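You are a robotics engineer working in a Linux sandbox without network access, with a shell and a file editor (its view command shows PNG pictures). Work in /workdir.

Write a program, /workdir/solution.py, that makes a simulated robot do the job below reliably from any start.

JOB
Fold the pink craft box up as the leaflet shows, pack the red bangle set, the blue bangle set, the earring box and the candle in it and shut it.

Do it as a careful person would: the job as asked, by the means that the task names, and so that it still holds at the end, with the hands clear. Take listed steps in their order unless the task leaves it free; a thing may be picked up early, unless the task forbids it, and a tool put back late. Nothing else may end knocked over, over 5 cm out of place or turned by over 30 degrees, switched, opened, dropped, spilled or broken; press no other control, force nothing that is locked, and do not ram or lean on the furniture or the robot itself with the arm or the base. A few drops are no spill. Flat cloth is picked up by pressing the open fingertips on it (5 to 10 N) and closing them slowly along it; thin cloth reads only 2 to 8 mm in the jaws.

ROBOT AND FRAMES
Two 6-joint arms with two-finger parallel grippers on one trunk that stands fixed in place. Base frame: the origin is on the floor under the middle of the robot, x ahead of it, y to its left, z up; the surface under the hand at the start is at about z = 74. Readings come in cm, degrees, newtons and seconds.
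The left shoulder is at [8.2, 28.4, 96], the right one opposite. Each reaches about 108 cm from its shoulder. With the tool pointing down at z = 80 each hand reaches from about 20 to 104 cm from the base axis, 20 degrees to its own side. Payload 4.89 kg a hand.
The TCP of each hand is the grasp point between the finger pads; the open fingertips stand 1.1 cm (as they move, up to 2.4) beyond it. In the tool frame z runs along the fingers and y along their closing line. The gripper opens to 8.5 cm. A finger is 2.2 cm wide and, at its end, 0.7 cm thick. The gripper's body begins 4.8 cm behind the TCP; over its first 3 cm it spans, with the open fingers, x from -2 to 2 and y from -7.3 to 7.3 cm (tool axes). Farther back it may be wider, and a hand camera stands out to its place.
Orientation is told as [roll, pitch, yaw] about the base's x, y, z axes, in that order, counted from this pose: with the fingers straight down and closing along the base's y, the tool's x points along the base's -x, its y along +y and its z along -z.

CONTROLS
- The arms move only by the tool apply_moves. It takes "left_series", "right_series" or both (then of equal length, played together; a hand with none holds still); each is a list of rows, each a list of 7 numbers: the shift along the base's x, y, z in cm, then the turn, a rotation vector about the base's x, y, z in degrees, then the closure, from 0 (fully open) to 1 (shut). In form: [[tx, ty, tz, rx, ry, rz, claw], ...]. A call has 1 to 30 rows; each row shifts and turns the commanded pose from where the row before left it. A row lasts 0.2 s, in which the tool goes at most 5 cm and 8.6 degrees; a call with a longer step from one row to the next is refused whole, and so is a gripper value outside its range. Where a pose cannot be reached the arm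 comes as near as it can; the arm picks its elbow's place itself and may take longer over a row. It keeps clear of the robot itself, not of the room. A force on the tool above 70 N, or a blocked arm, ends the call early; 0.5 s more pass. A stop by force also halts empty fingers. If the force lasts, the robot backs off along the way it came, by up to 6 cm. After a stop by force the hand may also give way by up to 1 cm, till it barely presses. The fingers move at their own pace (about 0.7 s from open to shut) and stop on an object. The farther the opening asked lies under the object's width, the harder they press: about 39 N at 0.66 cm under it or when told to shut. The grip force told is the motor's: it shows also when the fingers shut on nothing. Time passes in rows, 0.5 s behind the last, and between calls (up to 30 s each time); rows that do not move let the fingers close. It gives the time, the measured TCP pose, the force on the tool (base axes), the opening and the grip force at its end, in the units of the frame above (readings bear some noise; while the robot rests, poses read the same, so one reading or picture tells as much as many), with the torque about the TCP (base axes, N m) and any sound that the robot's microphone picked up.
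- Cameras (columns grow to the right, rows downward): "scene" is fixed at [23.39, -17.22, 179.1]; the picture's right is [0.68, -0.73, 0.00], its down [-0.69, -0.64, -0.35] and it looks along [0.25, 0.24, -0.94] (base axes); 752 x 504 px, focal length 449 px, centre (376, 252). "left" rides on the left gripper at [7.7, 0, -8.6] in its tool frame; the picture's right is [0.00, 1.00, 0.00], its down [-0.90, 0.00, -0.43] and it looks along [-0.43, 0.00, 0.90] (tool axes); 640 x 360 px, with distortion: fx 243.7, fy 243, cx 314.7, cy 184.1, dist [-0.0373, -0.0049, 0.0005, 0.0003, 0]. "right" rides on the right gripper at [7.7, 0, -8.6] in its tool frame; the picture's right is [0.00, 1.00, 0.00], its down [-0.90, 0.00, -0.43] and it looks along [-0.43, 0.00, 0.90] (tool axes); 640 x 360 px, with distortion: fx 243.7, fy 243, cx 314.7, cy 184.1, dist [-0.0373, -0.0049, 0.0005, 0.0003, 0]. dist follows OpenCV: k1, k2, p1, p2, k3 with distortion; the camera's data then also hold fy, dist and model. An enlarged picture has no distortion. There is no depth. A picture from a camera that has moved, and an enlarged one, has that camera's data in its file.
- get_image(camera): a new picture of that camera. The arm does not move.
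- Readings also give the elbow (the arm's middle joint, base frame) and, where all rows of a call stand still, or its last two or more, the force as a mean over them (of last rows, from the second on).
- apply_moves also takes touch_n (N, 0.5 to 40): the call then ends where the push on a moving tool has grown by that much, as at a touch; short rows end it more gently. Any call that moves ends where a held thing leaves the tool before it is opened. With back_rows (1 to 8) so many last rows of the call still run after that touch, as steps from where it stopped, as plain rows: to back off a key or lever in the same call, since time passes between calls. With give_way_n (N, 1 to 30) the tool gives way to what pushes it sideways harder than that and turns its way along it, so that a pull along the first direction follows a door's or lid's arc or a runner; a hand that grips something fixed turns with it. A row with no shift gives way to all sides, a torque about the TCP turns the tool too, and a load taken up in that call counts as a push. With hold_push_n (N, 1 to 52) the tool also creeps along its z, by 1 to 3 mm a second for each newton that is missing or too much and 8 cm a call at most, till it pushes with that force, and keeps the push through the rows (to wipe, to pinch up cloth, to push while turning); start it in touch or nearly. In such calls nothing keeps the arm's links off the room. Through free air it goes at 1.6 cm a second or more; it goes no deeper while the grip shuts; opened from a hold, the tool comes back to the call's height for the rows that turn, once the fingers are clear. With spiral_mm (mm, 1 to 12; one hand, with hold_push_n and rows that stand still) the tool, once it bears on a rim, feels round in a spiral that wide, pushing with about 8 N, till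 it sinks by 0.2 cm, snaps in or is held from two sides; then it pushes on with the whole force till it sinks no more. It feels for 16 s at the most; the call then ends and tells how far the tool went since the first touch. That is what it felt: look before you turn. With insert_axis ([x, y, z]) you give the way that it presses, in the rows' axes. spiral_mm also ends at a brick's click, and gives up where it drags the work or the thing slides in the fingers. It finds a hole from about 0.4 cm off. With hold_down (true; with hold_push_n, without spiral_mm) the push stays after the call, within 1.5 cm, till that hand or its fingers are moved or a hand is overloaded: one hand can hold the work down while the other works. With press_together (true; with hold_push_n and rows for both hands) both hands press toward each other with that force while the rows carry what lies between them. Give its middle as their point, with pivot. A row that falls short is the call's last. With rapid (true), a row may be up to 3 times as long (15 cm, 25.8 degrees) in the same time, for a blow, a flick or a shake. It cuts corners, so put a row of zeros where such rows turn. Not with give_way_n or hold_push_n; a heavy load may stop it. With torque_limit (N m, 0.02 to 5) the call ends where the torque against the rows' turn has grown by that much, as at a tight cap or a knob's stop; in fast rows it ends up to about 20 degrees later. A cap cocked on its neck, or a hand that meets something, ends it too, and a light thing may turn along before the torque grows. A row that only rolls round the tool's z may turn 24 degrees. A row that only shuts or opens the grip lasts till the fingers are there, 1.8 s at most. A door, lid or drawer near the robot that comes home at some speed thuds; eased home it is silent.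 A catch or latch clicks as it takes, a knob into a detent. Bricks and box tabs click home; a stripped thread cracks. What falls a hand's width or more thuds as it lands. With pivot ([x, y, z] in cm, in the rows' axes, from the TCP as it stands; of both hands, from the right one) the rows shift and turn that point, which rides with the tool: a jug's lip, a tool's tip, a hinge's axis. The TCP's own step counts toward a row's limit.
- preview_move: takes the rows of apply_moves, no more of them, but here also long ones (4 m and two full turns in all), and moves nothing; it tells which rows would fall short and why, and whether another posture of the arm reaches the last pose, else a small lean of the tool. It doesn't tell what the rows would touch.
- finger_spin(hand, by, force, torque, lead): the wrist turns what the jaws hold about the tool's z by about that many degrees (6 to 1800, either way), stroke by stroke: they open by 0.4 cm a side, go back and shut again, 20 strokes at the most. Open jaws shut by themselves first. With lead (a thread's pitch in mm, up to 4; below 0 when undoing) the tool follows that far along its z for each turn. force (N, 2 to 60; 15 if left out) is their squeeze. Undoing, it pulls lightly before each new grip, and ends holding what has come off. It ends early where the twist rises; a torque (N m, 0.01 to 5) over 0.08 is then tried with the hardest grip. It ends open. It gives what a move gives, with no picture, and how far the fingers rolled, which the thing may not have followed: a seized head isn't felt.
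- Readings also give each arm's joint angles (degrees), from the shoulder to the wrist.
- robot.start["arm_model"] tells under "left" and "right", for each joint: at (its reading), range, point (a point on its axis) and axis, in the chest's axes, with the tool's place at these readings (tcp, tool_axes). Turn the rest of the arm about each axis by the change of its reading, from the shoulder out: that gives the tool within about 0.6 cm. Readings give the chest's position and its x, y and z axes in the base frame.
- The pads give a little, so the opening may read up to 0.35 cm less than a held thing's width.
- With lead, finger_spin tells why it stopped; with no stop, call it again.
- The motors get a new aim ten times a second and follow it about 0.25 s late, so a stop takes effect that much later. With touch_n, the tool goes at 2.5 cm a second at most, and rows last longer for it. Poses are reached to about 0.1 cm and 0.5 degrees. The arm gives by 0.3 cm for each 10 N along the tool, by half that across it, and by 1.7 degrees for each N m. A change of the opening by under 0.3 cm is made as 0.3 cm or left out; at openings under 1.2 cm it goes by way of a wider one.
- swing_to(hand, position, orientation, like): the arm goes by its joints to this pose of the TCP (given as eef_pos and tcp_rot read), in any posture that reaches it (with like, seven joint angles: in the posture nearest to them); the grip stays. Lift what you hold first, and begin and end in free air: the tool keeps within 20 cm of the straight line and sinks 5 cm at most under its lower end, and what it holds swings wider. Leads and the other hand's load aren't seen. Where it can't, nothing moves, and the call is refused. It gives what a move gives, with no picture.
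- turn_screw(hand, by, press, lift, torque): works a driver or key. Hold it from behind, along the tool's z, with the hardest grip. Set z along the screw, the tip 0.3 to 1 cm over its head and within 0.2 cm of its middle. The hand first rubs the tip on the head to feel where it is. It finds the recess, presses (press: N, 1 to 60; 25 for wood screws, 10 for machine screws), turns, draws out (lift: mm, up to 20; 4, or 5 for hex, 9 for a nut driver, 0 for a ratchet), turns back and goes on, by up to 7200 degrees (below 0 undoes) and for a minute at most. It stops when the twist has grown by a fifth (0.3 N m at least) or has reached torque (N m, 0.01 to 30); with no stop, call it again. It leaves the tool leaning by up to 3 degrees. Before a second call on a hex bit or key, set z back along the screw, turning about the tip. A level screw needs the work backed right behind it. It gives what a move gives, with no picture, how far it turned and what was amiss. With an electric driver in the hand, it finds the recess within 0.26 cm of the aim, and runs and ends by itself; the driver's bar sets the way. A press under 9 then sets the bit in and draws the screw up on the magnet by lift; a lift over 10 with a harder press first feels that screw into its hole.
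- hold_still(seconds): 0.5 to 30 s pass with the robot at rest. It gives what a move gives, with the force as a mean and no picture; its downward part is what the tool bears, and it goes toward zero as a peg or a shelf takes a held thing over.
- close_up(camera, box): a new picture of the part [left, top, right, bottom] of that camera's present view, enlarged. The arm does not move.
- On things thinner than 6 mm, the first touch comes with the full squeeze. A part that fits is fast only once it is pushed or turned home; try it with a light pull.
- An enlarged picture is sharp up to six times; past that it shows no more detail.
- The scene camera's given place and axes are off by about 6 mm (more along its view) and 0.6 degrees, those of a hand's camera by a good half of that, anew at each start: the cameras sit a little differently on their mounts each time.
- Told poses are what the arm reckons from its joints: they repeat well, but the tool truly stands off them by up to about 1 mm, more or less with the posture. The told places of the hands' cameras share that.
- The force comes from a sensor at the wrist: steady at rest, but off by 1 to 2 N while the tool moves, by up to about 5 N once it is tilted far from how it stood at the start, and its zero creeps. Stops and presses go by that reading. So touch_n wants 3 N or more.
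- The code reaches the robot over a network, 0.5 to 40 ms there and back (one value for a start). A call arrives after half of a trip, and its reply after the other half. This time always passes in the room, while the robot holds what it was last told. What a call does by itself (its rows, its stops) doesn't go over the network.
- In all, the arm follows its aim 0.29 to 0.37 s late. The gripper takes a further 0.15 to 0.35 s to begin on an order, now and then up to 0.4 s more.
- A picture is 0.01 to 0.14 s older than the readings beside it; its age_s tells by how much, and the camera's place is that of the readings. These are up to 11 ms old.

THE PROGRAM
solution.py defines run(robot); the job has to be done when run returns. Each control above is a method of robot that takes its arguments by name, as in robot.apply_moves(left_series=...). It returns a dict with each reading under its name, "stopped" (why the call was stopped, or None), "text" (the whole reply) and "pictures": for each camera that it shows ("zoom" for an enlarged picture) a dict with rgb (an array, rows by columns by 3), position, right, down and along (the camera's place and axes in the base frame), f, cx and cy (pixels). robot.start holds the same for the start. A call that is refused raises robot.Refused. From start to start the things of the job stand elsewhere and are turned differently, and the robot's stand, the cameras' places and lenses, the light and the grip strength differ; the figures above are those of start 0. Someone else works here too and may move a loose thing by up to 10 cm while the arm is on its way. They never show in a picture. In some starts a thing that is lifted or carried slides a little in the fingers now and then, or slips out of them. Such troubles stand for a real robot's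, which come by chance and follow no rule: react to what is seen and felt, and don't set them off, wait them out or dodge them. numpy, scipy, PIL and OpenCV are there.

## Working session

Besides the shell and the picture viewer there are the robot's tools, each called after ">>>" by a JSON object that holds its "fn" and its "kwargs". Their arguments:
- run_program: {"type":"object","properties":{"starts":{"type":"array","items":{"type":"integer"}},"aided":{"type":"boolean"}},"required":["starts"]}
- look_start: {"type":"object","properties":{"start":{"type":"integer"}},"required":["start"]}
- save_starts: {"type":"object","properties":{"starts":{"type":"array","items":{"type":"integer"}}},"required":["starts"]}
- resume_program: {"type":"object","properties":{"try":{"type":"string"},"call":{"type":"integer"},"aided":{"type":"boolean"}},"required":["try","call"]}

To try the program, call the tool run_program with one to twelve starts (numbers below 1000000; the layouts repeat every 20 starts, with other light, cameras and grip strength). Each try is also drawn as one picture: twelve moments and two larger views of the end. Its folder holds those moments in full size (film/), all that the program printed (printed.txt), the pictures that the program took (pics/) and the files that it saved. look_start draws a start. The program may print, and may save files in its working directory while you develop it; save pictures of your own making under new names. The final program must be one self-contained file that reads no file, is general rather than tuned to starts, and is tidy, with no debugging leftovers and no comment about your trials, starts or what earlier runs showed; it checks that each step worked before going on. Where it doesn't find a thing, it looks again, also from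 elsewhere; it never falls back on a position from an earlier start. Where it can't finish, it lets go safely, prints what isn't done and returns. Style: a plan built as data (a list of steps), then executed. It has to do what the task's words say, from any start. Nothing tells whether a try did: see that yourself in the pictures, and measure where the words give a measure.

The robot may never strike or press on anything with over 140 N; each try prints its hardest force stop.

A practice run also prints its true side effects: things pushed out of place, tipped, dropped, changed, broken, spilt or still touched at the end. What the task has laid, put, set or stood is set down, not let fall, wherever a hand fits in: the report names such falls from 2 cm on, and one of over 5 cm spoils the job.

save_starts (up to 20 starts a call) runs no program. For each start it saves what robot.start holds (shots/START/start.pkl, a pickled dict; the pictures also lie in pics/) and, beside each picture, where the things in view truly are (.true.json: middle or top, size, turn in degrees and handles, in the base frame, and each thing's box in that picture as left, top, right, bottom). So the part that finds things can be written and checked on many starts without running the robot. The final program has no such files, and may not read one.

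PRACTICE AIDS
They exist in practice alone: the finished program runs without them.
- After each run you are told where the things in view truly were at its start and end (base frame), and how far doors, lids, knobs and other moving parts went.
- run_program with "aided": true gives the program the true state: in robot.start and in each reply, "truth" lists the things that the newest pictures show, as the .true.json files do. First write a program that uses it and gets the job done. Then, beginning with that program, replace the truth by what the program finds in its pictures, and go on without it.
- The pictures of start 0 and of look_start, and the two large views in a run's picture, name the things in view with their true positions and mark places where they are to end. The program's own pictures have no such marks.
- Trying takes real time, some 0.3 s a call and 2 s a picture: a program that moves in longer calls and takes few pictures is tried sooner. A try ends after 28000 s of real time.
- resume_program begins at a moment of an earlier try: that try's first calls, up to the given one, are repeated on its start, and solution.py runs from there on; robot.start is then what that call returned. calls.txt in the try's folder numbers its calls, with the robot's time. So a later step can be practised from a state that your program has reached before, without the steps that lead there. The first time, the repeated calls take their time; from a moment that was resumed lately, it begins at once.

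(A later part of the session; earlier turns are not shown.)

>>> {"fn": "run_program", "kwargs": {"starts": [59,60,61,62,63,64,65,66,67,68,69,70], "aided": true}}

```text
start 59: the program ran to its end; ended at 608 s after 339 calls; force stops 0; side effects: none; picture: runs/063_start59/film.png
truly, at the start (base frame, cm): pink craft box middle [56.6, -2.5, 74.1], turned -65.0 degrees; bangle set middle [47.0, 13.7, 74.9], turned -46.0 degrees; pink craft box inside top [56.7, -2.4, 74.3], turned -65.0 degrees; bangle set middle [73.6, -16.3, 74.9], turned 116.0 degrees; earring box middle [55.9, 25.8, 74.9], turned -96.0 degrees; candle middle [59.9, -23.3, 74.9], turned 17.0 degrees; pink craft box right front ear middle [52.3, -16.0, 74.1], turned to -0.0 degrees (shut 90.0, open 0.0); pink craft box right side middle [61.0, -11.9, 74.1], turned to 0.0 degrees (shut 90.0, open 0.0); pink craft box left back ear middle [60.6, 10.9, 74.1], turned to 0.0 degrees (shut 90.0, open 0.0); pink craft box front wall middle [48.1, -6.5, 74.1], turned to -0.0 degrees (shut 90.0, open 0.0); pink craft box left side middle [52.1, 7.0, 74.1], turned to 0.0 degrees (shut 90.0, open 0.0); pink craft box right back ear middle [69.5, -7.8, 74.1], turned to 0.0 degrees (shut 90.0, open 0.0); pink craft box wall top middle [45.7, -7.6, 74.1], turned to -0.0 degrees (shut 90.0, open 0.0); pink craft box left lid wing middle [69.4, 14.0, 74.1], turned to 0.0 degrees (shut 90.0, open 0.0); pink craft box inner wall middle [43.4, -8.7, 74.1], turned to 0.0 degrees (shut 90.0, open 0.0); pearl coil middle [77.2, -33.7, 74.5], turned -5.0 degrees
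truly, at the end (base frame, cm): pink craft box middle [53.7, -3.8, 74.1], turned -65.0 degrees; pink craft box wall top middle [47.5, -6.8, 78.7], turned to 90.2 degrees (shut 90.0, open 0.0); pink craft box right side middle [57.2, -11.2, 76.4], turned to 89.4 degrees (shut 90.0, open 0.0); pink craft box front wall middle [47.2, -6.9, 76.4], turned to 89.4 degrees (shut 90.0, open 0.0); pink craft box right lid wing middle [57.2, -10.5, 76.6], turned to 93.1 degrees (shut 90.0, open 0.0); pink craft box inner wall middle [47.8, -6.6, 76.4], turned to 89.0 degrees (shut 90.0, open 0.0); pink craft box lid flap middle [48.1, -6.4, 76.2], turned to 87.4 degrees (shut 90.0, open 0.0); pink craft box left side middle [50.1, 3.5, 76.4], turned to 90.1 degrees (shut 90.0, open 0.0); pink craft box lid middle [54.1, -3.6, 78.4], turned to 92.7 degrees (shut 90.0, open 0.0); pearl coil middle [77.2, -33.7, 74.5], turned -5.0 degrees; pink craft box back wall middle [60.1, -0.7, 76.4], turned to 89.9 degrees (shut 90.0, open 0.0); craft box leaflet middle [84.8, 28.2, 87.3], turned -45.0 degrees
truly, parts that move: pink craft box right front ear turns from 90 (shut) to 0 (open) degrees: -0 at the start, -6.9 to 126.9 on the way, 89.6 at the end; pink craft box right side turns from 90 (shut) to 0 (open) degrees: 0 at the start, 0 to 138 on the way, 89.4 at the end; pink craft box left back ear turns from 90 (shut) to 0 (open) degrees: 0 at the start, -10.8 to 154.5 on the way, 89.8 at the end; pink craft box front wall turns from 90 (shut) to 0 (open) degrees: -0 at the start, -0 to 90.8 on the way, 89.4 at the end; pink craft box left side turns from 90 (shut) to 0 (open) degrees: 0 at the start, 0 to 139.8 on the way, 90.1 at the end; pink craft box right back ear turns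 from 90 (shut) to 0 (open) degrees: 0 at the start, -6.9 to 151 on the way, 89.8 at the end; pink craft box wall top turns from 90 (shut) to 0 (open) degrees: -0 at the start, -0 to 93.8 on the way, 90.2 at the end; pink craft box left lid wing turns from 90 (shut) to 0 (open) degrees: 0 at the start, 0 to 172 on the way, 94.2 at the end
The box is folded, packed and shut.

start 60: the program ran to its end; ended at 597 s after 338 calls; force stops 0; side effects: none; picture: runs/063_start60/film.png
truly, at the start (base frame, cm): pink craft box middle [41.4, 5.4, 74.1], turned -72.0 degrees; bangle set middle [53.5, 28.6, 74.9], turned 114.0 degrees; pink craft box inside top [41.6, 5.4, 74.3], turned -72.0 degrees; bangle set middle [36.6, -12.6, 74.9], turned -1.0 degrees; earring box middle [40.6, 27.3, 74.9], turned -37.0 degrees; candle middle [33.3, -24.7, 74.9], turned 20.0 degrees; pink craft box right back ear middle [53.5, -1.6, 74.1], turned to 0.0 degrees (shut 90.0, open 0.0); pink craft box right side middle [44.7, -4.5, 74.1], turned to 0.0 degrees (shut 90.0, open 0.0); pink craft box right lid wing middle [62.0, 2.3, 74.1], turned to 0.0 degrees (shut 90.0, open 0.0); pink craft box right front ear middle [35.5, -7.5, 74.1], turned to -0.0 degrees (shut 90.0, open 0.0); craft box leaflet middle [79.9, 5.0, 87.3], turned -90.0 degrees; pink craft box back wall middle [50.3, 8.3, 74.1], turned to -0.0 degrees (shut 90.0, open 0.0); pearl coil middle [50.6, -33.4, 74.5], turned 170.0 degrees; pearl coil middle [44.0, -33.4, 74.5], turned 40.0 degrees; pink craft box lid middle [58.8, 11.1, 74.1], turned to 0.0 degrees (shut 90.0, open 0.0); pink craft box left lid wing middle [56.1, 20.1, 74.1], turned to 0.0 degrees (shut 90.0, open 0.0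)
truly, at the end (base frame, cm): pink craft box middle [37.9, 4.2, 74.1], turned -73.0 degrees; pink craft box inside top [38.1, 4.3, 74.3], turned -73.0 degrees; pearl coil middle [44.0, -33.4, 74.5], turned 40.0 degrees; pearl coil middle [37.4, -33.4, 74.5], turned 110.0 degrees; pearl coil middle [44.0, -40.0, 74.5], turned -150.0 degrees; pearl coil middle [37.4, -40.0, 74.5], turned 5.0 degrees; pearl coil middle [50.6, -33.4, 74.5], turned 170.0 degrees; pearl coil middle [50.6, -40.0, 74.5], turned -80.0 degrees; pearl coil middle [30.8, -33.4, 74.5], turned -50.0 degrees; pearl coil middle [30.8, -40.0, 74.5], turned 80.0 degrees; gluing board middle [41.8, -53.0, 75.5], turned -90.0 degrees; pink craft box left side middle [35.5, 12.0, 76.4], turned to 89.8 degrees (shut 90.0, open 0.0); pink craft box left lid wing middle [36.0, 11.6, 76.6], turned to 94.5 degrees (shut 90.0, open 0.0); pink craft box back wall middle [44.8, 6.4, 76.4], turned to 89.0 degrees (shut 90.0, open 0.0); pink craft box lid middle [38.5, 4.4, 78.3], turned to 93.6 degrees (shut 90.0, open 0.0); pink craft box left front ear middle [29.8, 7.3, 76.4], turned to 89.6 degrees (shut 90.0, open 0.0)
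truly, parts that move: pink craft box right back ear turns from 90 (shut) to 0 (open) degrees: 0 at the start, -8.1 to 152.8 on the way, 89.5 at the end; pink craft box right side turns from 90 (shut) to 0 (open) degrees: 0 at the start, 0 to 138.6 on the way, 89.5 at the end; pink craft box right lid wing turns from 90 (shut) to 0 (open) degrees: 0 at the start, 0 to 171.2 on the way, 93.2 at the end; pink craft box right front ear turns from 90 (shut) to 0 (open) degrees: -0 at the start, -8.1 to 126.3 on the way, 89.6 at the end; pink craft box back wall turns from 90 (shut) to 0 (open) degrees: -0 at the start, -0.6 to 91 on the way, 89 at the end; pink craft box lid turns from 90 (shut) to 0 (open) degrees: 0 at the start, -0.9 to 93.6 on the way, 93.6 at the end; pink craft box left lid wing turns from 90 (shut) to 0 (open) degrees: 0 at the start, 0 to 172 on the way, 94.5 at the end; pink craft box left back ear turns from 90 (shut) to 0 (open) degrees: 0 at the start, -9.4 to 152.7 on the way, 89.5 at the end
The box is folded, packed and shut.

start 61: the program ran to its end; ended at 588 s after 344 calls; force stops 0; side effects: none; picture: runs/063_start61/film.png
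truly, at the start (base frame, cm): pink craft box middle [52.0, -4.5, 74.1], turned -52.0 degrees; bangle set middle [34.7, 10.6, 74.9], turned -149.0 degrees; pink craft box inside top [52.1, -4.4, 74.3], turned -52.0 degrees; bangle set middle [74.4, -8.1, 74.9], turned -34.0 degrees; earring box middle [47.0, 18.8, 74.9], turned 150.0 degrees; candle middle [67.8, -16.0, 74.9], turned 177.0 degrees; craft box leaflet middle [84.8, 28.2, 87.3], turned -45.0 degrees; pink craft box right side middle [58.5, -12.7, 74.1], turned to 0.0 degrees (shut 90.0, open 0.0); pink craft box right front ear middle [50.9, -18.7, 74.1], turned to -0.0 degrees (shut 90.0, open 0.0); pearl coil middle [77.2, -33.7, 74.5], turned -5.0 degrees; pink craft box left lid wing middle [60.7, 14.4, 74.1], turned to 0.0 degrees (shut 90.0, open 0.0); pearl coil middle [81.9, -29.0, 74.5], turned 155.0 degrees; pink craft box lid flap middle [73.0, 12.1, 74.1], turned to 0.0 degrees (shut 90.0, open 0.0); pink craft box right back ear middle [65.8, -6.9, 74.1], turned to 0.0 degrees (shut 90.0, open 0.0); pearl coil middle [81.9, -38.3, 74.5], turned 125.0 degrees; pearl coil middle [86.5, -24.3, 74.5], turned 85.0 degrees
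truly, at the end (base frame, cm): pink craft box middle [48.4, -6.7, 74.1], turned -47.0 degrees; pink craft box right front ear middle [47.0, -15.2, 76.4], turned to 89.6 degrees (shut 90.0, open 0.0); pink craft box wall top middle [43.4, -11.4, 78.7], turned to 78.2 degrees (shut 90.0, open 0.0); pink craft box front wall middle [43.2, -11.6, 76.4], turned to 89.5 degrees (shut 90.0, open 0.0); pink craft box inner wall middle [43.7, -11.1, 76.6], turned to 100.7 degrees (shut 90.0, open 0.0); pink craft box lid flap middle [44.0, -10.8, 76.2], turned to 84.3 degrees (shut 90.0, open 0.0); pink craft box right side middle [54.0, -12.6, 76.4], turned to 90.6 degrees (shut 90.0, open 0.0); pink craft box right lid wing middle [54.0, -11.9, 76.6], turned to 93.8 degrees (shut 90.0, open 0.0); pink craft box lid middle [48.9, -6.2, 78.3], turned to 95.4 degrees (shut 90.0, open 0.0); pink craft box left lid wing middle [43.5, -0.8, 76.6], turned to 93.3 degrees (shut 90.0, open 0.0); pink craft box left side middle [42.8, -0.8, 76.4], turned to 90.5 degrees (shut 90.0, open 0.0); pink craft box back wall middle [53.7, -1.7, 76.4], turned to 87.4 degrees (shut 90.0, open 0.0); pearl coil middle [77.2, -33.7, 74.5], turned -5.0 degrees; craft box leaflet middle [84.8, 28.2, 87.3], turned -45.0 degrees
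truly, parts that move: pink craft box right side turns from 90 (shut) to 0 (open) degrees: 0 at the start, 0 to 137.5 on the way, 90.6 at the end; pink craft box right front ear turns from 90 (shut) to 0 (open) degrees: -0 at the start, -5.9 to 126 on the way, 89.6 at the end; pink craft box left lid wing turns from 90 (shut) to 0 (open) degrees: 0 at the start, 0 to 172 on the way, 93.3 at the end; pink craft box lid flap turns from 90 (shut) to 0 (open) degrees: 0 at the start, 0 to 112.4 on the way, 84.3 at the end; pink craft box right back ear turns from 90 (shut) to 0 (open) degrees: 0 at the start, -5.8 to 153.4 on the way, 89.4 at the end; pink craft box left back ear turns from 90 (shut) to 0 (open) degrees: 0 at the start, -9 to 154.7 on the way, 89.5 at the end; pink craft box inner wall turns from 90 (shut) to 0 (open) degrees: -0 at the start, -0 to 137.8 on the way, 100.7 at the end; pink craft box wall top turns from 90 (shut) to 0 (open) degrees: -0 at the start, -0 to 81.6 on the way, 78.2 at the end
The box is folded, packed and shut.

start 62: the program ran to its end; ended at 600 s after 346 calls; force stops 0; side effects: none; picture: runs/063_start62/film.png
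truly, at the start (base frame, cm): pink craft box middle [47.1, -2.3, 74.1], turned -128.0 degrees; bangle set middle [45.7, 22.4, 74.9], turned 160.0 degrees; pink craft box inside top [47.2, -2.4, 74.3], turned -128.0 degrees; bangle set middle [44.4, -27.5, 74.9], turned -148.0 degrees; earring box middle [61.8, 18.8, 74.9], turned 164.0 degrees; candle middle [35.4, -22.1, 74.9], turned -21.0 degrees; pink craft box left front ear middle [45.9, 11.8, 74.1], turned to -0.0 degrees (shut 90.0, open 0.0); pink craft box left side middle [53.5, 5.9, 74.1], turned to 0.0 degrees (shut 90.0, open 0.0); pink craft box right lid wing middle [55.8, -21.2, 74.1], turned to 0.0 degrees (shut 90.0, open 0.0); pearl coil middle [60.6, -38.4, 74.5], turned 170.0 degrees; pearl coil middle [54.0, -38.4, 74.5], turned 40.0 degrees; pink craft box lid flap middle [68.1, -18.9, 74.1], turned to 0.0 degrees (shut 90.0, open 0.0); pink craft box left back ear middle [60.8, 0.0, 74.1], turned to 0.0 degrees (shut 90.0, open 0.0); pink craft box lid middle [61.4, -13.7, 74.1], turned to 0.0 degrees (shut 90.0, open 0.0); pink craft box front wall middle [39.6, 3.5, 74.1], turned to -0.0 degrees (shut 90.0, open 0.0); pearl coil middle [47.4, -38.4, 74.5], turned 110.0 degrees
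truly, at the end (base frame, cm): pink craft box middle [44.2, 0.2, 74.1], turned -128.0 degrees; pearl coil middle [40.8, -38.4, 74.5], turned -50.0 degrees; pearl coil middle [47.4, -38.4, 74.5], turned 110.0 degrees; pearl coil middle [40.8, -45.0, 74.5], turned 80.0 degrees; pearl coil middle [47.4, -45.0, 74.5], turned 5.0 degrees; pearl coil middle [54.0, -38.4, 74.5], turned 40.0 degrees; pearl coil middle [54.0, -45.0, 74.5], turned -150.0 degrees; pearl coil middle [60.6, -38.4, 74.5], turned 170.0 degrees; pearl coil middle [60.6, -45.0, 74.5], turned -80.0 degrees; pink craft box right side middle [39.2, -6.3, 76.4], turned to 89.5 degrees (shut 90.0, open 0.0); pink craft box wall top middle [38.8, 4.4, 78.7], turned to 78.9 degrees (shut 90.0, open 0.0); pink craft box left side middle [49.2, 6.6, 76.4], turned to 89.6 degrees (shut 90.0, open 0.0); pink craft box left lid wing middle [49.2, 5.9, 76.7], turned to 94.2 degrees (shut 90.0, open 0.0); gluing board middle [51.8, -58.0, 75.5], turned -90.0 degrees; pink craft box front wall middle [38.5, 4.6, 76.4], turned to 89.5 degrees (shut 90.0, open 0.0); pink craft box inner wall middle [39.1, 4.1, 76.6], turned to 100.1 degrees (shut 90.0, open 0.0)
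truly, parts that move: pink craft box left front ear turns from 90 (shut) to 0 (open) degrees: -0 at the start, -7.2 to 126.5 on the way, 89.6 at the end; pink craft box left side turns from 90 (shut) to 0 (open) degrees: 0 at the start, 0 to 138.2 on the way, 89.6 at the end; pink craft box right lid wing turns from 90 (shut) to 0 (open) degrees: 0 at the start, 0 to 172 on the way, 94.3 at the end; pink craft box lid flap turns from 90 (shut) to 0 (open) degrees: 0 at the start, 0 to 114.6 on the way, 85.5 at the end; pink craft box left back ear turns from 90 (shut) to 0 (open) degrees: 0 at the start, -7.2 to 153.5 on the way, 89.4 at the end; pink craft box lid turns from 90 (shut) to 0 (open) degrees: 0 at the start, -0.2 to 94.2 on the way, 94.2 at the end; pink craft box front wall turns from 90 (shut) to 0 (open) degrees: -0 at the start, -0.1 to 90.8 on the way, 89.5 at the end; pink craft box inner wall turns from 90 (shut) to 0 (open) degrees: 0 at the start, 0 to 137.4 on the way, 100.1 at the end
The box is folded, packed and shut.

start 63: the program ran to its end; ended at 588 s after 347 calls; force stops 0; side effects: none; picture: runs/063_start63/film.png
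truly, at the start (base frame, cm): pink craft box middle [38.8, 6.6, 74.1], turned -105.0 degrees; bangle set middle [34.2, 27.6, 74.9], turned -141.0 degrees; pink craft box inside top [39.0, 6.5, 74.3], turned -105.0 degrees; bangle set middle [44.4, -16.6, 74.9], turned -22.0 degrees; earring box middle [60.4, 20.3, 74.9], turned 67.0 degrees; candle middle [32.7, -16.4, 74.9], turned -57.0 degrees; pink craft box left back ear middle [50.5, 14.2, 74.1], turned to 0.0 degrees (shut 90.0, open 0.0); pink craft box left side middle [41.5, 16.6, 74.1], turned to 0.0 degrees (shut 90.0, open 0.0); pink craft box left lid wing middle [59.2, 10.8, 74.1], turned to 0.0 degrees (shut 90.0, open 0.0); pink craft box left front ear middle [32.2, 19.1, 74.1], turned to -0.0 degrees (shut 90.0, open 0.0); pink craft box right lid wing middle [54.3, -7.3, 74.1], turned to 0.0 degrees (shut 90.0, open 0.0); pink craft box lid flap middle [64.7, -0.4, 74.1], turned to 0.0 degrees (shut 90.0, open 0.0); craft box leaflet middle [84.3, 3.4, 87.3], turned -92.0 degrees; pink craft box back wall middle [47.9, 4.1, 74.1], turned to -0.0 degrees (shut 90.0, open 0.0); pink craft box lid middle [56.5, 1.8, 74.1], turned to -0.0 degrees (shut 90.0, open 0.0); pearl coil middle [55.6, -33.4, 74.5], turned 170.0 degrees
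truly, at the end (base frame, cm): pink craft box middle [34.8, 6.6, 74.1], turned -108.0 degrees; pearl coil middle [42.4, -33.4, 74.5], turned 110.0 degrees; pearl coil middle [35.8, -33.4, 74.5], turned -50.0 degrees; pearl coil middle [49.0, -33.4, 74.5], turned 40.0 degrees; pearl coil middle [42.4, -40.0, 74.5], turned 5.0 degrees; pearl coil middle [35.8, -40.0, 74.5], turned 80.0 degrees; pearl coil middle [49.0, -40.0, 74.5], turned -150.0 degrees; pearl coil middle [55.6, -33.4, 74.5], turned 170.0 degrees; pearl coil middle [55.6, -40.0, 74.5], turned -80.0 degrees; pink craft box left side middle [37.2, 14.3, 76.4], turned to 89.8 degrees (shut 90.0, open 0.0); gluing board middle [46.8, -53.0, 75.5], turned -90.0 degrees; pink craft box lid middle [35.5, 6.4, 78.5], turned to 94.3 degrees (shut 90.0, open 0.0); pink craft box wall top middle [28.3, 8.6, 78.7], turned to 89.1 degrees (shut 90.0, open 0.0); pink craft box lid flap middle [29.0, 8.4, 76.5], turned to 85.3 degrees (shut 90.0, open 0.0); pink craft box inner wall middle [28.6, 8.5, 76.4], turned to 90.0 degrees (shut 90.0, open 0.0); pink craft box front wall middle [27.9, 8.7, 76.4], turned to 89.3 degrees (shut 90.0, open 0.0)
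truly, parts that move: pink craft box left back ear turns from 90 (shut) to 0 (open) degrees: 0 at the start, -9.2 to 154.3 on the way, 89.4 at the end; pink craft box left side turns from 90 (shut) to 0 (open) degrees: 0 at the start, 0 to 139.1 on the way, 89.8 at the end; pink craft box left lid wing turns from 90 (shut) to 0 (open) degrees: 0 at the start, 0 to 172 on the way, 94.4 at the end; pink craft box left front ear turns from 90 (shut) to 0 (open) degrees: -0 at the start, -9.2 to 125.4 on the way, 89.6 at the end; pink craft box right lid wing turns from 90 (shut) to 0 (open) degrees: 0 at the start, 0 to 172 on the way, 93.8 at the end; pink craft box lid flap turns from 90 (shut) to 0 (open) degrees: 0 at the start, 0 to 112.7 on the way, 85.3 at the end; pink craft box back wall turns from 90 (shut) to 0 (open) degrees: -0 at the start, -0.6 to 91 on the way, 87.3 at the end; pink craft box lid turns from 90 (shut) to 0 (open) degrees: -0 at the start, -0.3 to 94.3 on the way, 94.3 at the end
The box is folded, packed and shut.

start 64: the program ran to its end; ended at 604 s after 349 calls; force stops 0; side effects: none; picture: runs/063_start64/film.png
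truly, at the start (base frame, cm): pink craft box middle [50.6, -0.8, 74.1], turned -45.0 degrees; bangle set middle [42.3, 19.9, 74.9], turned 179.0 degrees; pink craft box inside top [50.7, -0.7, 74.3], turned -45.0 degrees; bangle set middle [72.3, -14.0, 74.9], turned -83.0 degrees; earring box middle [49.4, 27.4, 74.9], turned -57.0 degrees; candle middle [64.6, -27.2, 74.9], turned -176.0 degrees; craft box leaflet middle [84.2, 28.7, 87.3], turned -45.0 degrees; pink craft box left lid wing middle [56.9, 19.0, 74.1], turned to 0.0 degrees (shut 90.0, open 0.0); pink craft box lid flap middle [69.4, 18.2, 74.1], turned to 0.0 degrees (shut 90.0, open 0.0); pink craft box right front ear middle [51.2, -15.0, 74.1], turned to -0.0 degrees (shut 90.0, open 0.0); pink craft box lid middle [63.4, 12.2, 74.1], turned to -0.0 degrees (shut 90.0, open 0.0); pink craft box right side middle [58.0, -8.2, 74.1], turned to 0.0 degrees (shut 90.0, open 0.0); pink craft box inner wall middle [40.4, -11.2, 74.1], turned to -0.0 degrees (shut 90.0, open 0.0); pink craft box wall top middle [42.1, -9.4, 74.1], turned to -0.0 degrees (shut 90.0, open 0.0); pink craft box front wall middle [44.0, -7.6, 74.1], turned to -0.0 degrees (shut 90.0, open 0.0); pink craft box left back ear middle [49.7, 13.1, 74.1], turned to 0.0 degrees (shut 90.0, open 0.0)
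truly, at the end (base frame, cm): pink craft box middle [48.8, -4.4, 74.1], turned -48.0 degrees; pink craft box right front ear middle [47.3, -12.9, 76.4], turned to 89.6 degrees (shut 90.0, open 0.0); pink craft box wall top middle [43.7, -9.0, 78.7], turned to 77.5 degrees (shut 90.0, open 0.0); pink craft box front wall middle [43.4, -9.2, 76.4], turned to 89.5 degrees (shut 90.0, open 0.0); pink craft box inner wall middle [44.0, -8.7, 76.6], turned to 101.4 degrees (shut 90.0, open 0.0); pink craft box lid flap middle [44.2, -8.5, 76.4], turned to 88.4 degrees (shut 90.0, open 0.0); pink craft box right side middle [54.3, -10.5, 76.4], turned to 89.3 degrees (shut 90.0, open 0.0); pink craft box right lid wing middle [54.0, -9.8, 76.7], turned to 94.2 degrees (shut 90.0, open 0.0); pink craft box left front ear middle [40.1, -5.1, 76.4], turned to 89.6 degrees (shut 90.0, open 0.0); pink craft box lid middle [49.1, -4.1, 78.4], turned to 91.9 degrees (shut 90.0, open 0.0); pink craft box left side middle [43.3, 1.7, 76.4], turned to 89.3 degrees (shut 90.0, open 0.0); pink craft box left lid wing middle [43.9, 1.4, 76.7], turned to 94.1 degrees (shut 90.0, open 0.0); pink craft box back wall middle [54.1, 0.4, 76.4], turned to 90.1 degrees (shut 90.0, open 0.0); pearl coil middle [77.2, -33.7, 74.5], turned -5.0 degrees; craft box leaflet middle [84.2, 28.7, 87.3], turned -45.0 degrees
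truly, parts that move: pink craft box left lid wing turns from 90 (shut) to 0 (open) degrees: 0 at the start, 0 to 172 on the way, 94.1 at the end; pink craft box lid flap turns from 90 (shut) to 0 (open) degrees: 0 at the start, 0 to 114 on the way, 88.4 at the end; pink craft box right front ear turns from 90 (shut) to 0 (open) degrees: -0 at the start, -9.2 to 128.2 on the way, 89.6 at the end; pink craft box lid turns from 90 (shut) to 0 (open) degrees: -0 at the start, -0.2 to 91.9 on the way, 91.9 at the end; pink craft box right side turns from 90 (shut) to 0 (open) degrees: 0 at the start, 0 to 139.1 on the way, 89.3 at the end; pink craft box inner wall turns from 90 (shut) to 0 (open) degrees: -0 at the start, -0.1 to 136.9 on the way, 101.4 at the end; pink craft box wall top turns from 90 (shut) to 0 (open) degrees: -0 at the start, -0 to 80.4 on the way, 77.5 at the end; pink craft box front wall turns from 90 (shut) to 0 (open) degrees: -0 at the start, -0.1 to 90.7 on the way, 89.5 at the end
The box is folded, packed and shut.

start 65: the program ran to its end; ended at 580 s after 337 calls; force stops 0; side effects: none; picture: runs/063_start65/film.png
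truly, at the start (base frame, cm): pink craft box middle [49.8, -9.0, 74.1], turned -87.0 degrees; bangle set middle [35.6, 11.1, 74.9], turned -89.0 degrees; pink craft box inside top [50.0, -9.0, 74.3], turned -87.0 degrees; bangle set middle [57.1, -31.7, 74.9], turned 58.0 degrees; earring box middle [67.0, 12.1, 74.9], turned -125.0 degrees; candle middle [45.9, -32.7, 74.9], turned 6.0 degrees; pearl coil middle [60.6, -48.4, 74.5], turned 170.0 degrees; pearl coil middle [54.0, -48.4, 74.5], turned 40.0 degrees; pearl coil middle [60.6, -55.0, 74.5], turned -80.0 degrees; pink craft box left lid wing middle [67.8, 1.4, 74.1], turned to 0.0 degrees (shut 90.0, open 0.0); pink craft box left back ear middle [58.5, 1.9, 74.1], turned to 0.0 degrees (shut 90.0, open 0.0); pearl coil middle [54.0, -55.0, 74.5], turned -150.0 degrees; pearl coil middle [47.4, -48.4, 74.5], turned 110.0 degrees; pink craft box left side middle [49.2, 1.4, 74.1], turned to 0.0 degrees (shut 90.0, open 0.0); pink craft box lid middle [68.1, -8.0, 74.1], turned to 0.0 degrees (shut 90.0, open 0.0); pink craft box back wall middle [59.2, -8.5, 74.1], turned to -0.0 degrees (shut 90.0, open 0.0)
truly, at the end (base frame, cm): pink craft box middle [46.6, -9.9, 74.1], turned -89.0 degrees; pink craft box right side middle [46.7, -18.0, 76.4], turned to 89.5 degrees (shut 90.0, open 0.0); pink craft box right lid wing middle [47.0, -17.5, 76.7], turned to 93.4 degrees (shut 90.0, open 0.0); pearl coil middle [40.8, -48.4, 74.5], turned -50.0 degrees; pink craft box right front ear middle [39.8, -15.2, 76.4], turned to 89.6 degrees (shut 90.0, open 0.0); pearl coil middle [47.4, -48.4, 74.5], turned 110.0 degrees; pink craft box wall top middle [39.7, -9.9, 78.7], turned to 89.3 degrees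 (shut 90.0, open 0.0); pearl coil middle [54.0, -48.4, 74.5], turned 40.0 degrees; pink craft box lid middle [47.1, -9.9, 78.4], turned to 93.0 degrees (shut 90.0, open 0.0); pink craft box front wall middle [39.4, -9.9, 76.4], turned to 89.3 degrees (shut 90.0, open 0.0); pearl coil middle [40.8, -55.0, 74.5], turned 80.0 degrees; pearl coil middle [47.4, -55.0, 74.5], turned 5.0 degrees; pearl coil middle [60.6, -48.4, 74.5], turned 170.0 degrees; pink craft box back wall middle [53.8, -9.8, 76.4], turned to 89.5 degrees (shut 90.0, open 0.0); pearl coil middle [54.0, -55.0, 74.5], turned -150.0 degrees; pearl coil middle [60.6, -55.0, 74.5], turned -80.0 degrees
truly, parts that move: pink craft box left lid wing turns from 90 (shut) to 0 (open) degrees: 0 at the start, 0 to 172 on the way, 94 at the end; pink craft box left back ear turns from 90 (shut) to 0 (open) degrees: 0 at the start, -10.9 to 153.8 on the way, 89.5 at the end; pink craft box left side turns from 90 (shut) to 0 (open) degrees: 0 at the start, 0 to 139.9 on the way, 89.4 at the end; pink craft box lid turns from 90 (shut) to 0 (open) degrees: 0 at the start, -0.3 to 93 on the way, 93 at the end; pink craft box back wall turns from 90 (shut) to 0 (open) degrees: -0 at the start, -0.6 to 91 on the way, 89.5 at the end; pink craft box right back ear turns from 90 (shut) to 0 (open) degrees: 0 at the start, -10.5 to 153.2 on the way, 89.5 at the end; pink craft box right lid wing turns from 90 (shut) to 0 (open) degrees: 0 at the start, 0 to 171.9 on the way, 93.4 at the end; pink craft box right side turns from 90 (shut) to 0 (open) degrees: 0 at the start, 0 to 139.7 on the way, 89.5 at the end
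The box is folded, packed and shut.

start 66: the program ran to its end; ended at 571 s after 338 calls; force stops 0; side effects: none; picture: runs/063_start66/film.png
truly, at the start (base frame, cm): pink craft box middle [42.7, 1.1, 74.1], turned -58.0 degrees; bangle set middle [30.5, 17.1, 74.9], turned 176.0 degrees; pink craft box inside top [42.8, 1.2, 74.3], turned -58.0 degrees; bangle set middle [54.0, -20.2, 74.9], turned -69.0 degrees; earring box middle [32.8, 27.9, 74.9], turned -161.0 degrees; candle middle [39.4, -20.7, 74.9], turned -65.0 degrees; pink craft box lid flap middle [65.5, 15.2, 74.1], turned to 0.0 degrees (shut 90.0, open 0.0); pearl coil middle [55.6, -33.4, 74.5], turned 170.0 degrees; pink craft box left lid wing middle [53.6, 18.9, 74.1], turned to 0.0 degrees (shut 90.0, open 0.0); pink craft box lid middle [58.3, 10.7, 74.1], turned to 0.0 degrees (shut 90.0, open 0.0); pearl coil middle [49.0, -33.4, 74.5], turned 40.0 degrees; pink craft box right side middle [48.2, -7.8, 74.1], turned to 0.0 degrees (shut 90.0, open 0.0); craft box leaflet middle [84.9, 5.0, 87.3], turned -90.0 degrees; pearl coil middle [55.6, -40.0, 74.5], turned -80.0 degrees; pink craft box right back ear middle [56.1, -2.8, 74.1], turned to 0.0 degrees (shut 90.0, open 0.0); pearl coil middle [42.4, -33.4, 74.5], turned 110.0 degrees
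truly, at the end (base frame, cm): pink craft box middle [39.9, -1.2, 74.1], turned -59.0 degrees; pink craft box inside top [40.0, -1.1, 74.3], turned -59.0 degrees; pearl coil middle [42.4, -33.4, 74.5], turned 110.0 degrees; pearl coil middle [35.8, -33.4, 74.5], turned -50.0 degrees; pearl coil middle [42.4, -40.0, 74.5], turned 5.0 degrees; pearl coil middle [49.0, -33.4, 74.5], turned 40.0 degrees; pearl coil middle [35.8, -40.0, 74.5], turned 80.0 degrees; pearl coil middle [49.0, -40.0, 74.5], turned -150.0 degrees; pearl coil middle [55.6, -33.4, 74.5], turned 170.0 degrees; pearl coil middle [55.6, -40.0, 74.5], turned -80.0 degrees; gluing board middle [46.8, -53.0, 75.5], turned -90.0 degrees; pink craft box right side middle [44.1, -8.2, 76.4], turned to 89.7 degrees (shut 90.0, open 0.0); pink craft box right lid wing middle [44.2, -7.4, 76.6], turned to 93.8 degrees (shut 90.0, open 0.0); pink craft box left lid wing middle [36.4, 5.5, 76.6], turned to 93.9 degrees (shut 90.0, open 0.0); pink craft box wall top middle [34.0, -4.8, 78.7], turned to 90.5 degrees (shut 90.0, open 0.0); pink craft box left side middle [35.6, 5.7, 76.4], turned to 90.4 degrees (shut 90.0, open 0.0)
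truly, parts that move: pink craft box lid flap turns from 90 (shut) to 0 (open) degrees: 0 at the start, 0 to 113 on the way, 84.3 at the end; pink craft box left lid wing turns from 90 (shut) to 0 (open) degrees: 0 at the start, 0 to 172 on the way, 93.9 at the end; pink craft box lid turns from 90 (shut) to 0 (open) degrees: 0 at the start, -0.3 to 95.3 on the way, 95.3 at the end; pink craft box right side turns from 90 (shut) to 0 (open) degrees: 0 at the start, 0 to 139.1 on the way, 89.7 at the end; pink craft box right back ear turns from 90 (shut) to 0 (open) degrees: 0 at the start, -9.1 to 153.5 on the way, 89.5 at the end; pink craft box left back ear turns from 90 (shut) to 0 (open) degrees: 0 at the start, -10.5 to 154.3 on the way, 89.5 at the end; pink craft box left side turns from 90 (shut) to 0 (open) degrees: 0 at the start, 0 to 139.8 on the way, 90.4 at the end; pink craft box right front ear turns from 90 (shut) to 0 (open) degrees: -0 at the start, -9.1 to 126.3 on the way, 89.6 at the end
The box is folded, packed and shut.

start 67: the program ran to its end; ended at 603 s after 348 calls; force stops 0; side effects: none; picture: runs/063_start67/film.png
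truly, at the start (base frame, cm): pink craft box middle [38.2, 10.7, 74.1], turned -92.0 degrees; bangle set middle [30.6, 28.5, 74.9], turned -72.0 degrees; pink craft box inside top [38.4, 10.7, 74.3], turned -92.0 degrees; bangle set middle [50.8, -7.8, 74.9], turned -13.0 degrees; earring box middle [39.4, 33.0, 74.9], turned -44.0 degrees; candle middle [54.6, -17.4, 74.9], turned 8.0 degrees; pink craft box right lid wing middle [56.5, 0.6, 74.1], turned to 0.0 degrees (shut 90.0, open 0.0); craft box leaflet middle [79.9, 10.0, 87.3], turned -90.0 degrees; pink craft box lid flap middle [65.0, 9.7, 74.1], turned to 0.0 degrees (shut 90.0, open 0.0); pink craft box right back ear middle [47.2, 0.0, 74.1], turned to 0.0 degrees (shut 90.0, open 0.0); pink craft box lid middle [56.5, 10.0, 74.1], turned to 0.0 degrees (shut 90.0, open 0.0); pearl coil middle [50.6, -28.4, 74.5], turned 170.0 degrees; pink craft box back wall middle [47.6, 10.3, 74.1], turned to -0.0 degrees (shut 90.0, open 0.0); pink craft box right side middle [37.9, 0.3, 74.1], turned to 0.0 degrees (shut 90.0, open 0.0); pearl coil middle [44.0, -28.4, 74.5], turned 40.0 degrees; pink craft box left lid wing middle [57.1, 19.4, 74.1], turned to 0.0 degrees (shut 90.0, open 0.0)
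truly, at the end (base frame, cm): pink craft box middle [34.7, 11.1, 74.1], turned -92.0 degrees; pearl coil middle [44.0, -35.0, 74.5], turned -150.0 degrees; pearl coil middle [44.0, -28.4, 74.5], turned 40.0 degrees; pearl coil middle [37.4, -35.0, 74.5], turned 5.0 degrees; pearl coil middle [37.4, -28.4, 74.5], turned 110.0 degrees; pearl coil middle [50.6, -35.0, 74.5], turned -80.0 degrees; pearl coil middle [50.6, -28.4, 74.5], turned 170.0 degrees; pearl coil middle [30.8, -35.0, 74.5], turned 80.0 degrees; pearl coil middle [30.8, -28.4, 74.5], turned -50.0 degrees; pink craft box left side middle [35.0, 19.2, 76.4], turned to 89.5 degrees (shut 90.0, open 0.0); gluing board middle [41.8, -48.0, 75.5], turned -90.0 degrees; pink craft box lid middle [35.3, 11.1, 78.3], turned to 93.6 degrees (shut 90.0, open 0.0); pink craft box back wall middle [41.9, 10.8, 76.4], turned to 89.2 degrees (shut 90.0, open 0.0); pink craft box wall top middle [27.9, 11.3, 78.7], turned to 90.2 degrees (shut 90.0, open 0.0); pink craft box inner wall middle [28.2, 11.3, 76.4], turned to 89.0 degrees (shut 90.0, open 0.0); pink craft box lid flap middle [28.6, 11.3, 76.2], turned to 86.2 degrees (shut 90.0, open 0.0)
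truly, parts that move: pink craft box right lid wing turns from 90 (shut) to 0 (open) degrees: 0 at the start, 0 to 172 on the way, 94.4 at the end; pink craft box lid flap turns from 90 (shut) to 0 (open) degrees: 0 at the start, 0 to 112.5 on the way, 86.2 at the end; pink craft box right back ear turns from 90 (shut) to 0 (open) degrees: 0 at the start, -10.9 to 152.9 on the way, 89.5 at the end; pink craft box lid turns from 90 (shut) to 0 (open) degrees: 0 at the start, -0.5 to 93.6 on the way, 93.6 at the end; pink craft box back wall turns from 90 (shut) to 0 (open) degrees: -0 at the start, -0.7 to 91 on the way, 89.2 at the end; pink craft box right side turns from 90 (shut) to 0 (open) degrees: 0 at the start, 0 to 139.9 on the way, 89.9 at the end; pink craft box left lid wing turns from 90 (shut) to 0 (open) degrees: 0 at the start, 0 to 172 on the way, 94 at the end; pink craft box left side turns from 90 (shut) to 0 (open) degrees: 0 at the start, 0 to 139.8 on the way, 89.5 at the end
The box is folded, packed and shut.

start 68: the program ran to its end; ended at 605 s after 349 calls; force stops 0; side effects: none; picture: runs/063_start68/film.png
truly, at the start (base frame, cm): pink craft box middle [50.9, 10.4, 74.1], turned -86.0 degrees; bangle set middle [47.6, 31.0, 74.9], turned 11.0 degrees; pink craft box inside top [51.0, 10.4, 74.3], turned -86.0 degrees; bangle set middle [51.0, -10.2, 74.9], turned 130.0 degrees; earring box middle [56.7, 30.5, 74.9], turned 18.0 degrees; candle middle [49.3, -20.7, 74.9], turned -143.0 degrees; pearl coil middle [60.6, -28.4, 74.5], turned 170.0 degrees; pearl coil middle [60.6, -35.0, 74.5], turned -80.0 degrees; pearl coil middle [54.0, -28.4, 74.5], turned 40.0 degrees; pearl coil middle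 [54.0, -35.0, 74.5], turned -150.0 degrees; pink craft box left back ear middle [59.5, 21.4, 74.1], turned to 0.0 degrees (shut 90.0, open 0.0); pink craft box left side middle [50.1, 20.8, 74.1], turned to 0.0 degrees (shut 90.0, open 0.0); pearl coil middle [47.4, -28.4, 74.5], turned 110.0 degrees; pink craft box left lid wing middle [68.8, 21.0, 74.1], turned to 0.0 degrees (shut 90.0, open 0.0); pearl coil middle [47.4, -35.0, 74.5], turned 5.0 degrees; pink craft box left front ear middle [40.5, 20.1, 74.1], turned to -0.0 degrees (shut 90.0, open 0.0)
truly, at the end (base frame, cm): pink craft box middle [47.6, 10.1, 74.1], turned -84.0 degrees; pink craft box inside top [47.7, 10.2, 74.3], turned -84.0 degrees; pearl coil middle [40.8, -35.0, 74.5], turned 80.0 degrees; pearl coil middle [40.8, -28.4, 74.5], turned -50.0 degrees; pearl coil middle [47.4, -35.0, 74.5], turned 5.0 degrees; pearl coil middle [47.4, -28.4, 74.5], turned 110.0 degrees; pearl coil middle [54.0, -35.0, 74.5], turned -150.0 degrees; pink craft box left side middle [46.8, 18.3, 76.4], turned to 89.6 degrees (shut 90.0, open 0.0); pearl coil middle [54.0, -28.4, 74.5], turned 40.0 degrees; pink craft box left lid wing middle [47.2, 17.7, 76.6], turned to 93.8 degrees (shut 90.0, open 0.0); pink craft box left front ear middle [40.2, 14.8, 76.4], turned to 89.6 degrees (shut 90.0, open 0.0); gluing board middle [51.8, -48.0, 75.5], turned -90.0 degrees; pearl coil middle [60.6, -35.0, 74.5], turned -80.0 degrees; pearl coil middle [60.6, -28.4, 74.5], turned 170.0 degrees; pink craft box wall top middle [40.8, 9.5, 78.7], turned to 77.1 degrees (shut 90.0, open 0.0); pink craft box lid middle [48.1, 10.2, 78.3], turned to 93.6 degrees (shut 90.0, open 0.0)
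truly, parts that move: pink craft box left back ear turns from 90 (shut) to 0 (open) degrees: 0 at the start, -9.9 to 153.5 on the way, 89.5 at the end; pink craft box left side turns from 90 (shut) to 0 (open) degrees: 0 at the start, 0 to 139.5 on the way, 89.6 at the end; pink craft box left lid wing turns from 90 (shut) to 0 (open) degrees: 0 at the start, 0 to 172 on the way, 93.8 at the end; pink craft box left front ear turns from 90 (shut) to 0 (open) degrees: -0 at the start, -9.9 to 126.3 on the way, 89.6 at the end; pink craft box front wall turns from 90 (shut) to 0 (open) degrees: -0 at the start, -0.1 to 90.8 on the way, 89.5 at the end; pink craft box wall top turns from 90 (shut) to 0 (open) degrees: -0 at the start, -0 to 79.8 on the way, 77.1 at the end; pink craft box back wall turns from 90 (shut) to 0 (open) degrees: -0 at the start, -0.5 to 91 on the way, 89.8 at the end; pink craft box right side turns from 90 (shut) to 0 (open) degrees: 0 at the start, 0 to 138.8 on the way, 89.5 at the end
The box is folded, packed and shut.

start 69: the program ran to its end; ended at 583 s after 336 calls; force stops 0; side effects: none; picture: runs/063_start69/film.png
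truly, at the start (base frame, cm): pink craft box middle [45.6, -1.5, 74.1], turned -73.0 degrees; bangle set middle [33.3, 15.7, 74.9], turned 16.0 degrees; pink craft box inside top [45.7, -1.4, 74.3], turned -73.0 degrees; bangle set middle [57.4, -24.8, 74.9], turned -82.0 degrees; earring box middle [62.2, 21.2, 74.9], turned -14.0 degrees; candle middle [44.2, -23.0, 74.9], turned 147.0 degrees; pink craft box left back ear middle [51.5, 11.2, 74.1], turned to 0.0 degrees (shut 90.0, open 0.0); pink craft box left lid wing middle [60.6, 13.0, 74.1], turned to 0.0 degrees (shut 90.0, open 0.0); pink craft box back wall middle [54.6, 1.3, 74.1], turned to -0.0 degrees (shut 90.0, open 0.0); pink craft box left side middle [42.5, 8.5, 74.1], turned to 0.0 degrees (shut 90.0, open 0.0); pink craft box lid middle [63.1, 3.9, 74.1], turned to 0.0 degrees (shut 90.0, open 0.0); pearl coil middle [55.6, -43.4, 74.5], turned 170.0 degrees; pink craft box lid flap middle [71.2, 6.4, 74.1], turned to 0.0 degrees (shut 90.0, open 0.0); pearl coil middle [55.6, -50.0, 74.5], turned -80.0 degrees; pearl coil middle [49.0, -43.4, 74.5], turned 40.0 degrees; pink craft box right lid wing middle [66.1, -5.0, 74.1], turned to 0.0 degrees (shut 90.0, open 0.0)
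truly, at the end (base frame, cm): pink craft box middle [42.6, -3.4, 74.1], turned -72.0 degrees; pink craft box inside top [42.8, -3.3, 74.3], turned -72.0 degrees; pearl coil middle [42.4, -43.4, 74.5], turned 110.0 degrees; pearl coil middle [35.8, -43.4, 74.5], turned -50.0 degrees; pearl coil middle [49.0, -43.4, 74.5], turned 40.0 degrees; pearl coil middle [42.4, -50.0, 74.5], turned 5.0 degrees; pearl coil middle [55.6, -43.4, 74.5], turned 170.0 degrees; pearl coil middle [35.8, -50.0, 74.5], turned 80.0 degrees; pearl coil middle [49.0, -50.0, 74.5], turned -150.0 degrees; pink craft box right side middle [45.1, -11.1, 76.4], turned to 90.1 degrees (shut 90.0, open 0.0); pink craft box right lid wing middle [45.4, -10.5, 76.6], turned to 93.2 degrees (shut 90.0, open 0.0); pearl coil middle [55.6, -50.0, 74.5], turned -80.0 degrees; pink craft box wall top middle [36.1, -5.5, 78.6], turned to 90.7 degrees (shut 90.0, open 0.0); pink craft box right back ear middle [50.8, -6.6, 76.4], turned to 89.4 degrees (shut 90.0, open 0.0); pink craft box front wall middle [35.8, -5.6, 76.4], turned to 89.4 degrees (shut 90.0, open 0.0); pink craft box inner wall middle [36.5, -5.4, 76.4], turned to 88.4 degrees (shut 90.0, open 0.0)
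truly, parts that move: pink craft box left back ear turns from 90 (shut) to 0 (open) degrees: 0 at the start, -8.3 to 152.4 on the way, 89.4 at the end; pink craft box left lid wing turns from 90 (shut) to 0 (open) degrees: 0 at the start, 0 to 172 on the way, 93.4 at the end; pink craft box back wall turns from 90 (shut) to 0 (open) degrees: -0 at the start, -0.6 to 91.1 on the way, 87.5 at the end; pink craft box left side turns from 90 (shut) to 0 (open) degrees: 0 at the start, 0 to 138.7 on the way, 90.8 at the end; pink craft box lid turns from 90 (shut) to 0 (open) degrees: 0 at the start, -0.3 to 95.4 on the way, 95.4 at the end; pink craft box lid flap turns from 90 (shut) to 0 (open) degrees: 0 at the start, 0 to 112.8 on the way, 84.1 at the end; pink craft box right lid wing turns from 90 (shut) to 0 (open) degrees: 0 at the start, 0 to 172 on the way, 93.2 at the end; pink craft box left front ear turns from 90 (shut) to 0 (open) degrees: -0 at the start, -8.3 to 128.5 on the way, 89.6 at the end
The box is folded, packed and shut.

start 70: the program ran to its end; ended at 597 s after 349 calls; force stops 0; side effects: none; picture: runs/063_start70/film.png
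truly, at the start (base frame, cm): pink craft box middle [37.0, -4.0, 74.1], turned -69.0 degrees; bangle set middle [32.7, 15.5, 74.9], turned -164.0 degrees; pink craft box inside top [37.2, -4.0, 74.3], turned -69.0 degrees; bangle set middle [44.1, -25.5, 74.9], turned 6.0 degrees; earring box middle [42.8, 20.0, 74.9], turned -140.0 degrees; candle middle [30.9, -28.9, 74.9], turned -1.0 degrees; pearl coil middle [50.6, -43.4, 74.5], turned 170.0 degrees; pearl coil middle [50.6, -50.0, 74.5], turned -80.0 degrees; pearl coil middle [44.0, -43.4, 74.5], turned 40.0 degrees; medallion leaflet middle [71.7, -66.0, 87.3], turned -90.0 degrees; pearl coil middle [44.0, -50.0, 74.5], turned -150.0 degrees; pearl coil middle [37.4, -43.4, 74.5], turned 110.0 degrees; craft box leaflet middle [79.3, -7.5, 87.3], turned -91.0 degrees; pink craft box left lid wing middle [51.0, 11.4, 74.1], turned to 0.0 degrees (shut 90.0, open 0.0); pink craft box lid flap middle [62.0, 5.6, 74.1], turned to 0.0 degrees (shut 90.0, open 0.0); pearl coil middle [37.4, -50.0, 74.5], turned 5.0 degrees
truly, at the end (base frame, cm): pink craft box middle [34.1, -5.6, 74.1], turned -69.0 degrees; pink craft box inside top [34.3, -5.5, 74.3], turned -69.0 degrees; pearl coil middle [44.0, -43.4, 74.5], turned 40.0 degrees; pearl coil middle [37.4, -43.4, 74.5], turned 110.0 degrees; pearl coil middle [50.6, -43.4, 74.5], turned 170.0 degrees; pearl coil middle [30.8, -43.4, 74.5], turned -50.0 degrees; pearl coil middle [44.0, -50.0, 74.5], turned -150.0 degrees; pearl coil middle [37.4, -50.0, 74.5], turned 5.0 degrees; pink craft box right side middle [37.0, -13.2, 76.4], turned to 89.6 degrees (shut 90.0, open 0.0); pink craft box right lid wing middle [37.3, -12.5, 76.6], turned to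 94.9 degrees (shut 90.0, open 0.0); pearl coil middle [50.6, -50.0, 74.5], turned -80.0 degrees; pearl coil middle [30.8, -50.0, 74.5], turned 80.0 degrees; pink craft box wall top middle [27.7, -8.0, 78.7], turned to 89.4 degrees (shut 90.0, open 0.0); pink craft box lid middle [34.8, -5.4, 78.3], turned to 95.1 degrees (shut 90.0, open 0.0); pink craft box inner wall middle [28.1, -7.9, 76.4], turned to 89.7 degrees (shut 90.0, open 0.0); pink craft box lid flap middle [28.5, -7.7, 76.2], turned to 84.6 degrees (shut 90.0, open 0.0)
truly, parts that move: pink craft box left lid wing turns from 90 (shut) to 0 (open) degrees: 0 at the start, 0 to 172 on the way, 94.8 at the end; pink craft box lid flap turns from 90 (shut) to 0 (open) degrees: 0 at the start, 0 to 112.7 on the way, 84.6 at the end; pink craft box left back ear turns from 90 (shut) to 0 (open) degrees: 0 at the start, -10.2 to 154.6 on the way, 89.5 at the end; pink craft box left side turns from 90 (shut) to 0 (open) degrees: 0 at the start, 0 to 139.6 on the way, 90.6 at the end; pink craft box right front ear turns from 90 (shut) to 0 (open) degrees: -0 at the start, -11.5 to 128.4 on the way, 89.6 at the end; pink craft box right side turns from 90 (shut) to 0 (open) degrees: 0 at the start, 0 to 140.2 on the way, 89.6 at the end; pink craft box back wall turns from 90 (shut) to 0 (open) degrees: -0 at the start, -0.5 to 91 on the way, 87.7 at the end; pink craft box left front ear turns from 90 (shut) to 0 (open) degrees: -0 at the start, -10.2 to 128.6 on the way, 89.6 at the end
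The box is folded, packed and shut.
```

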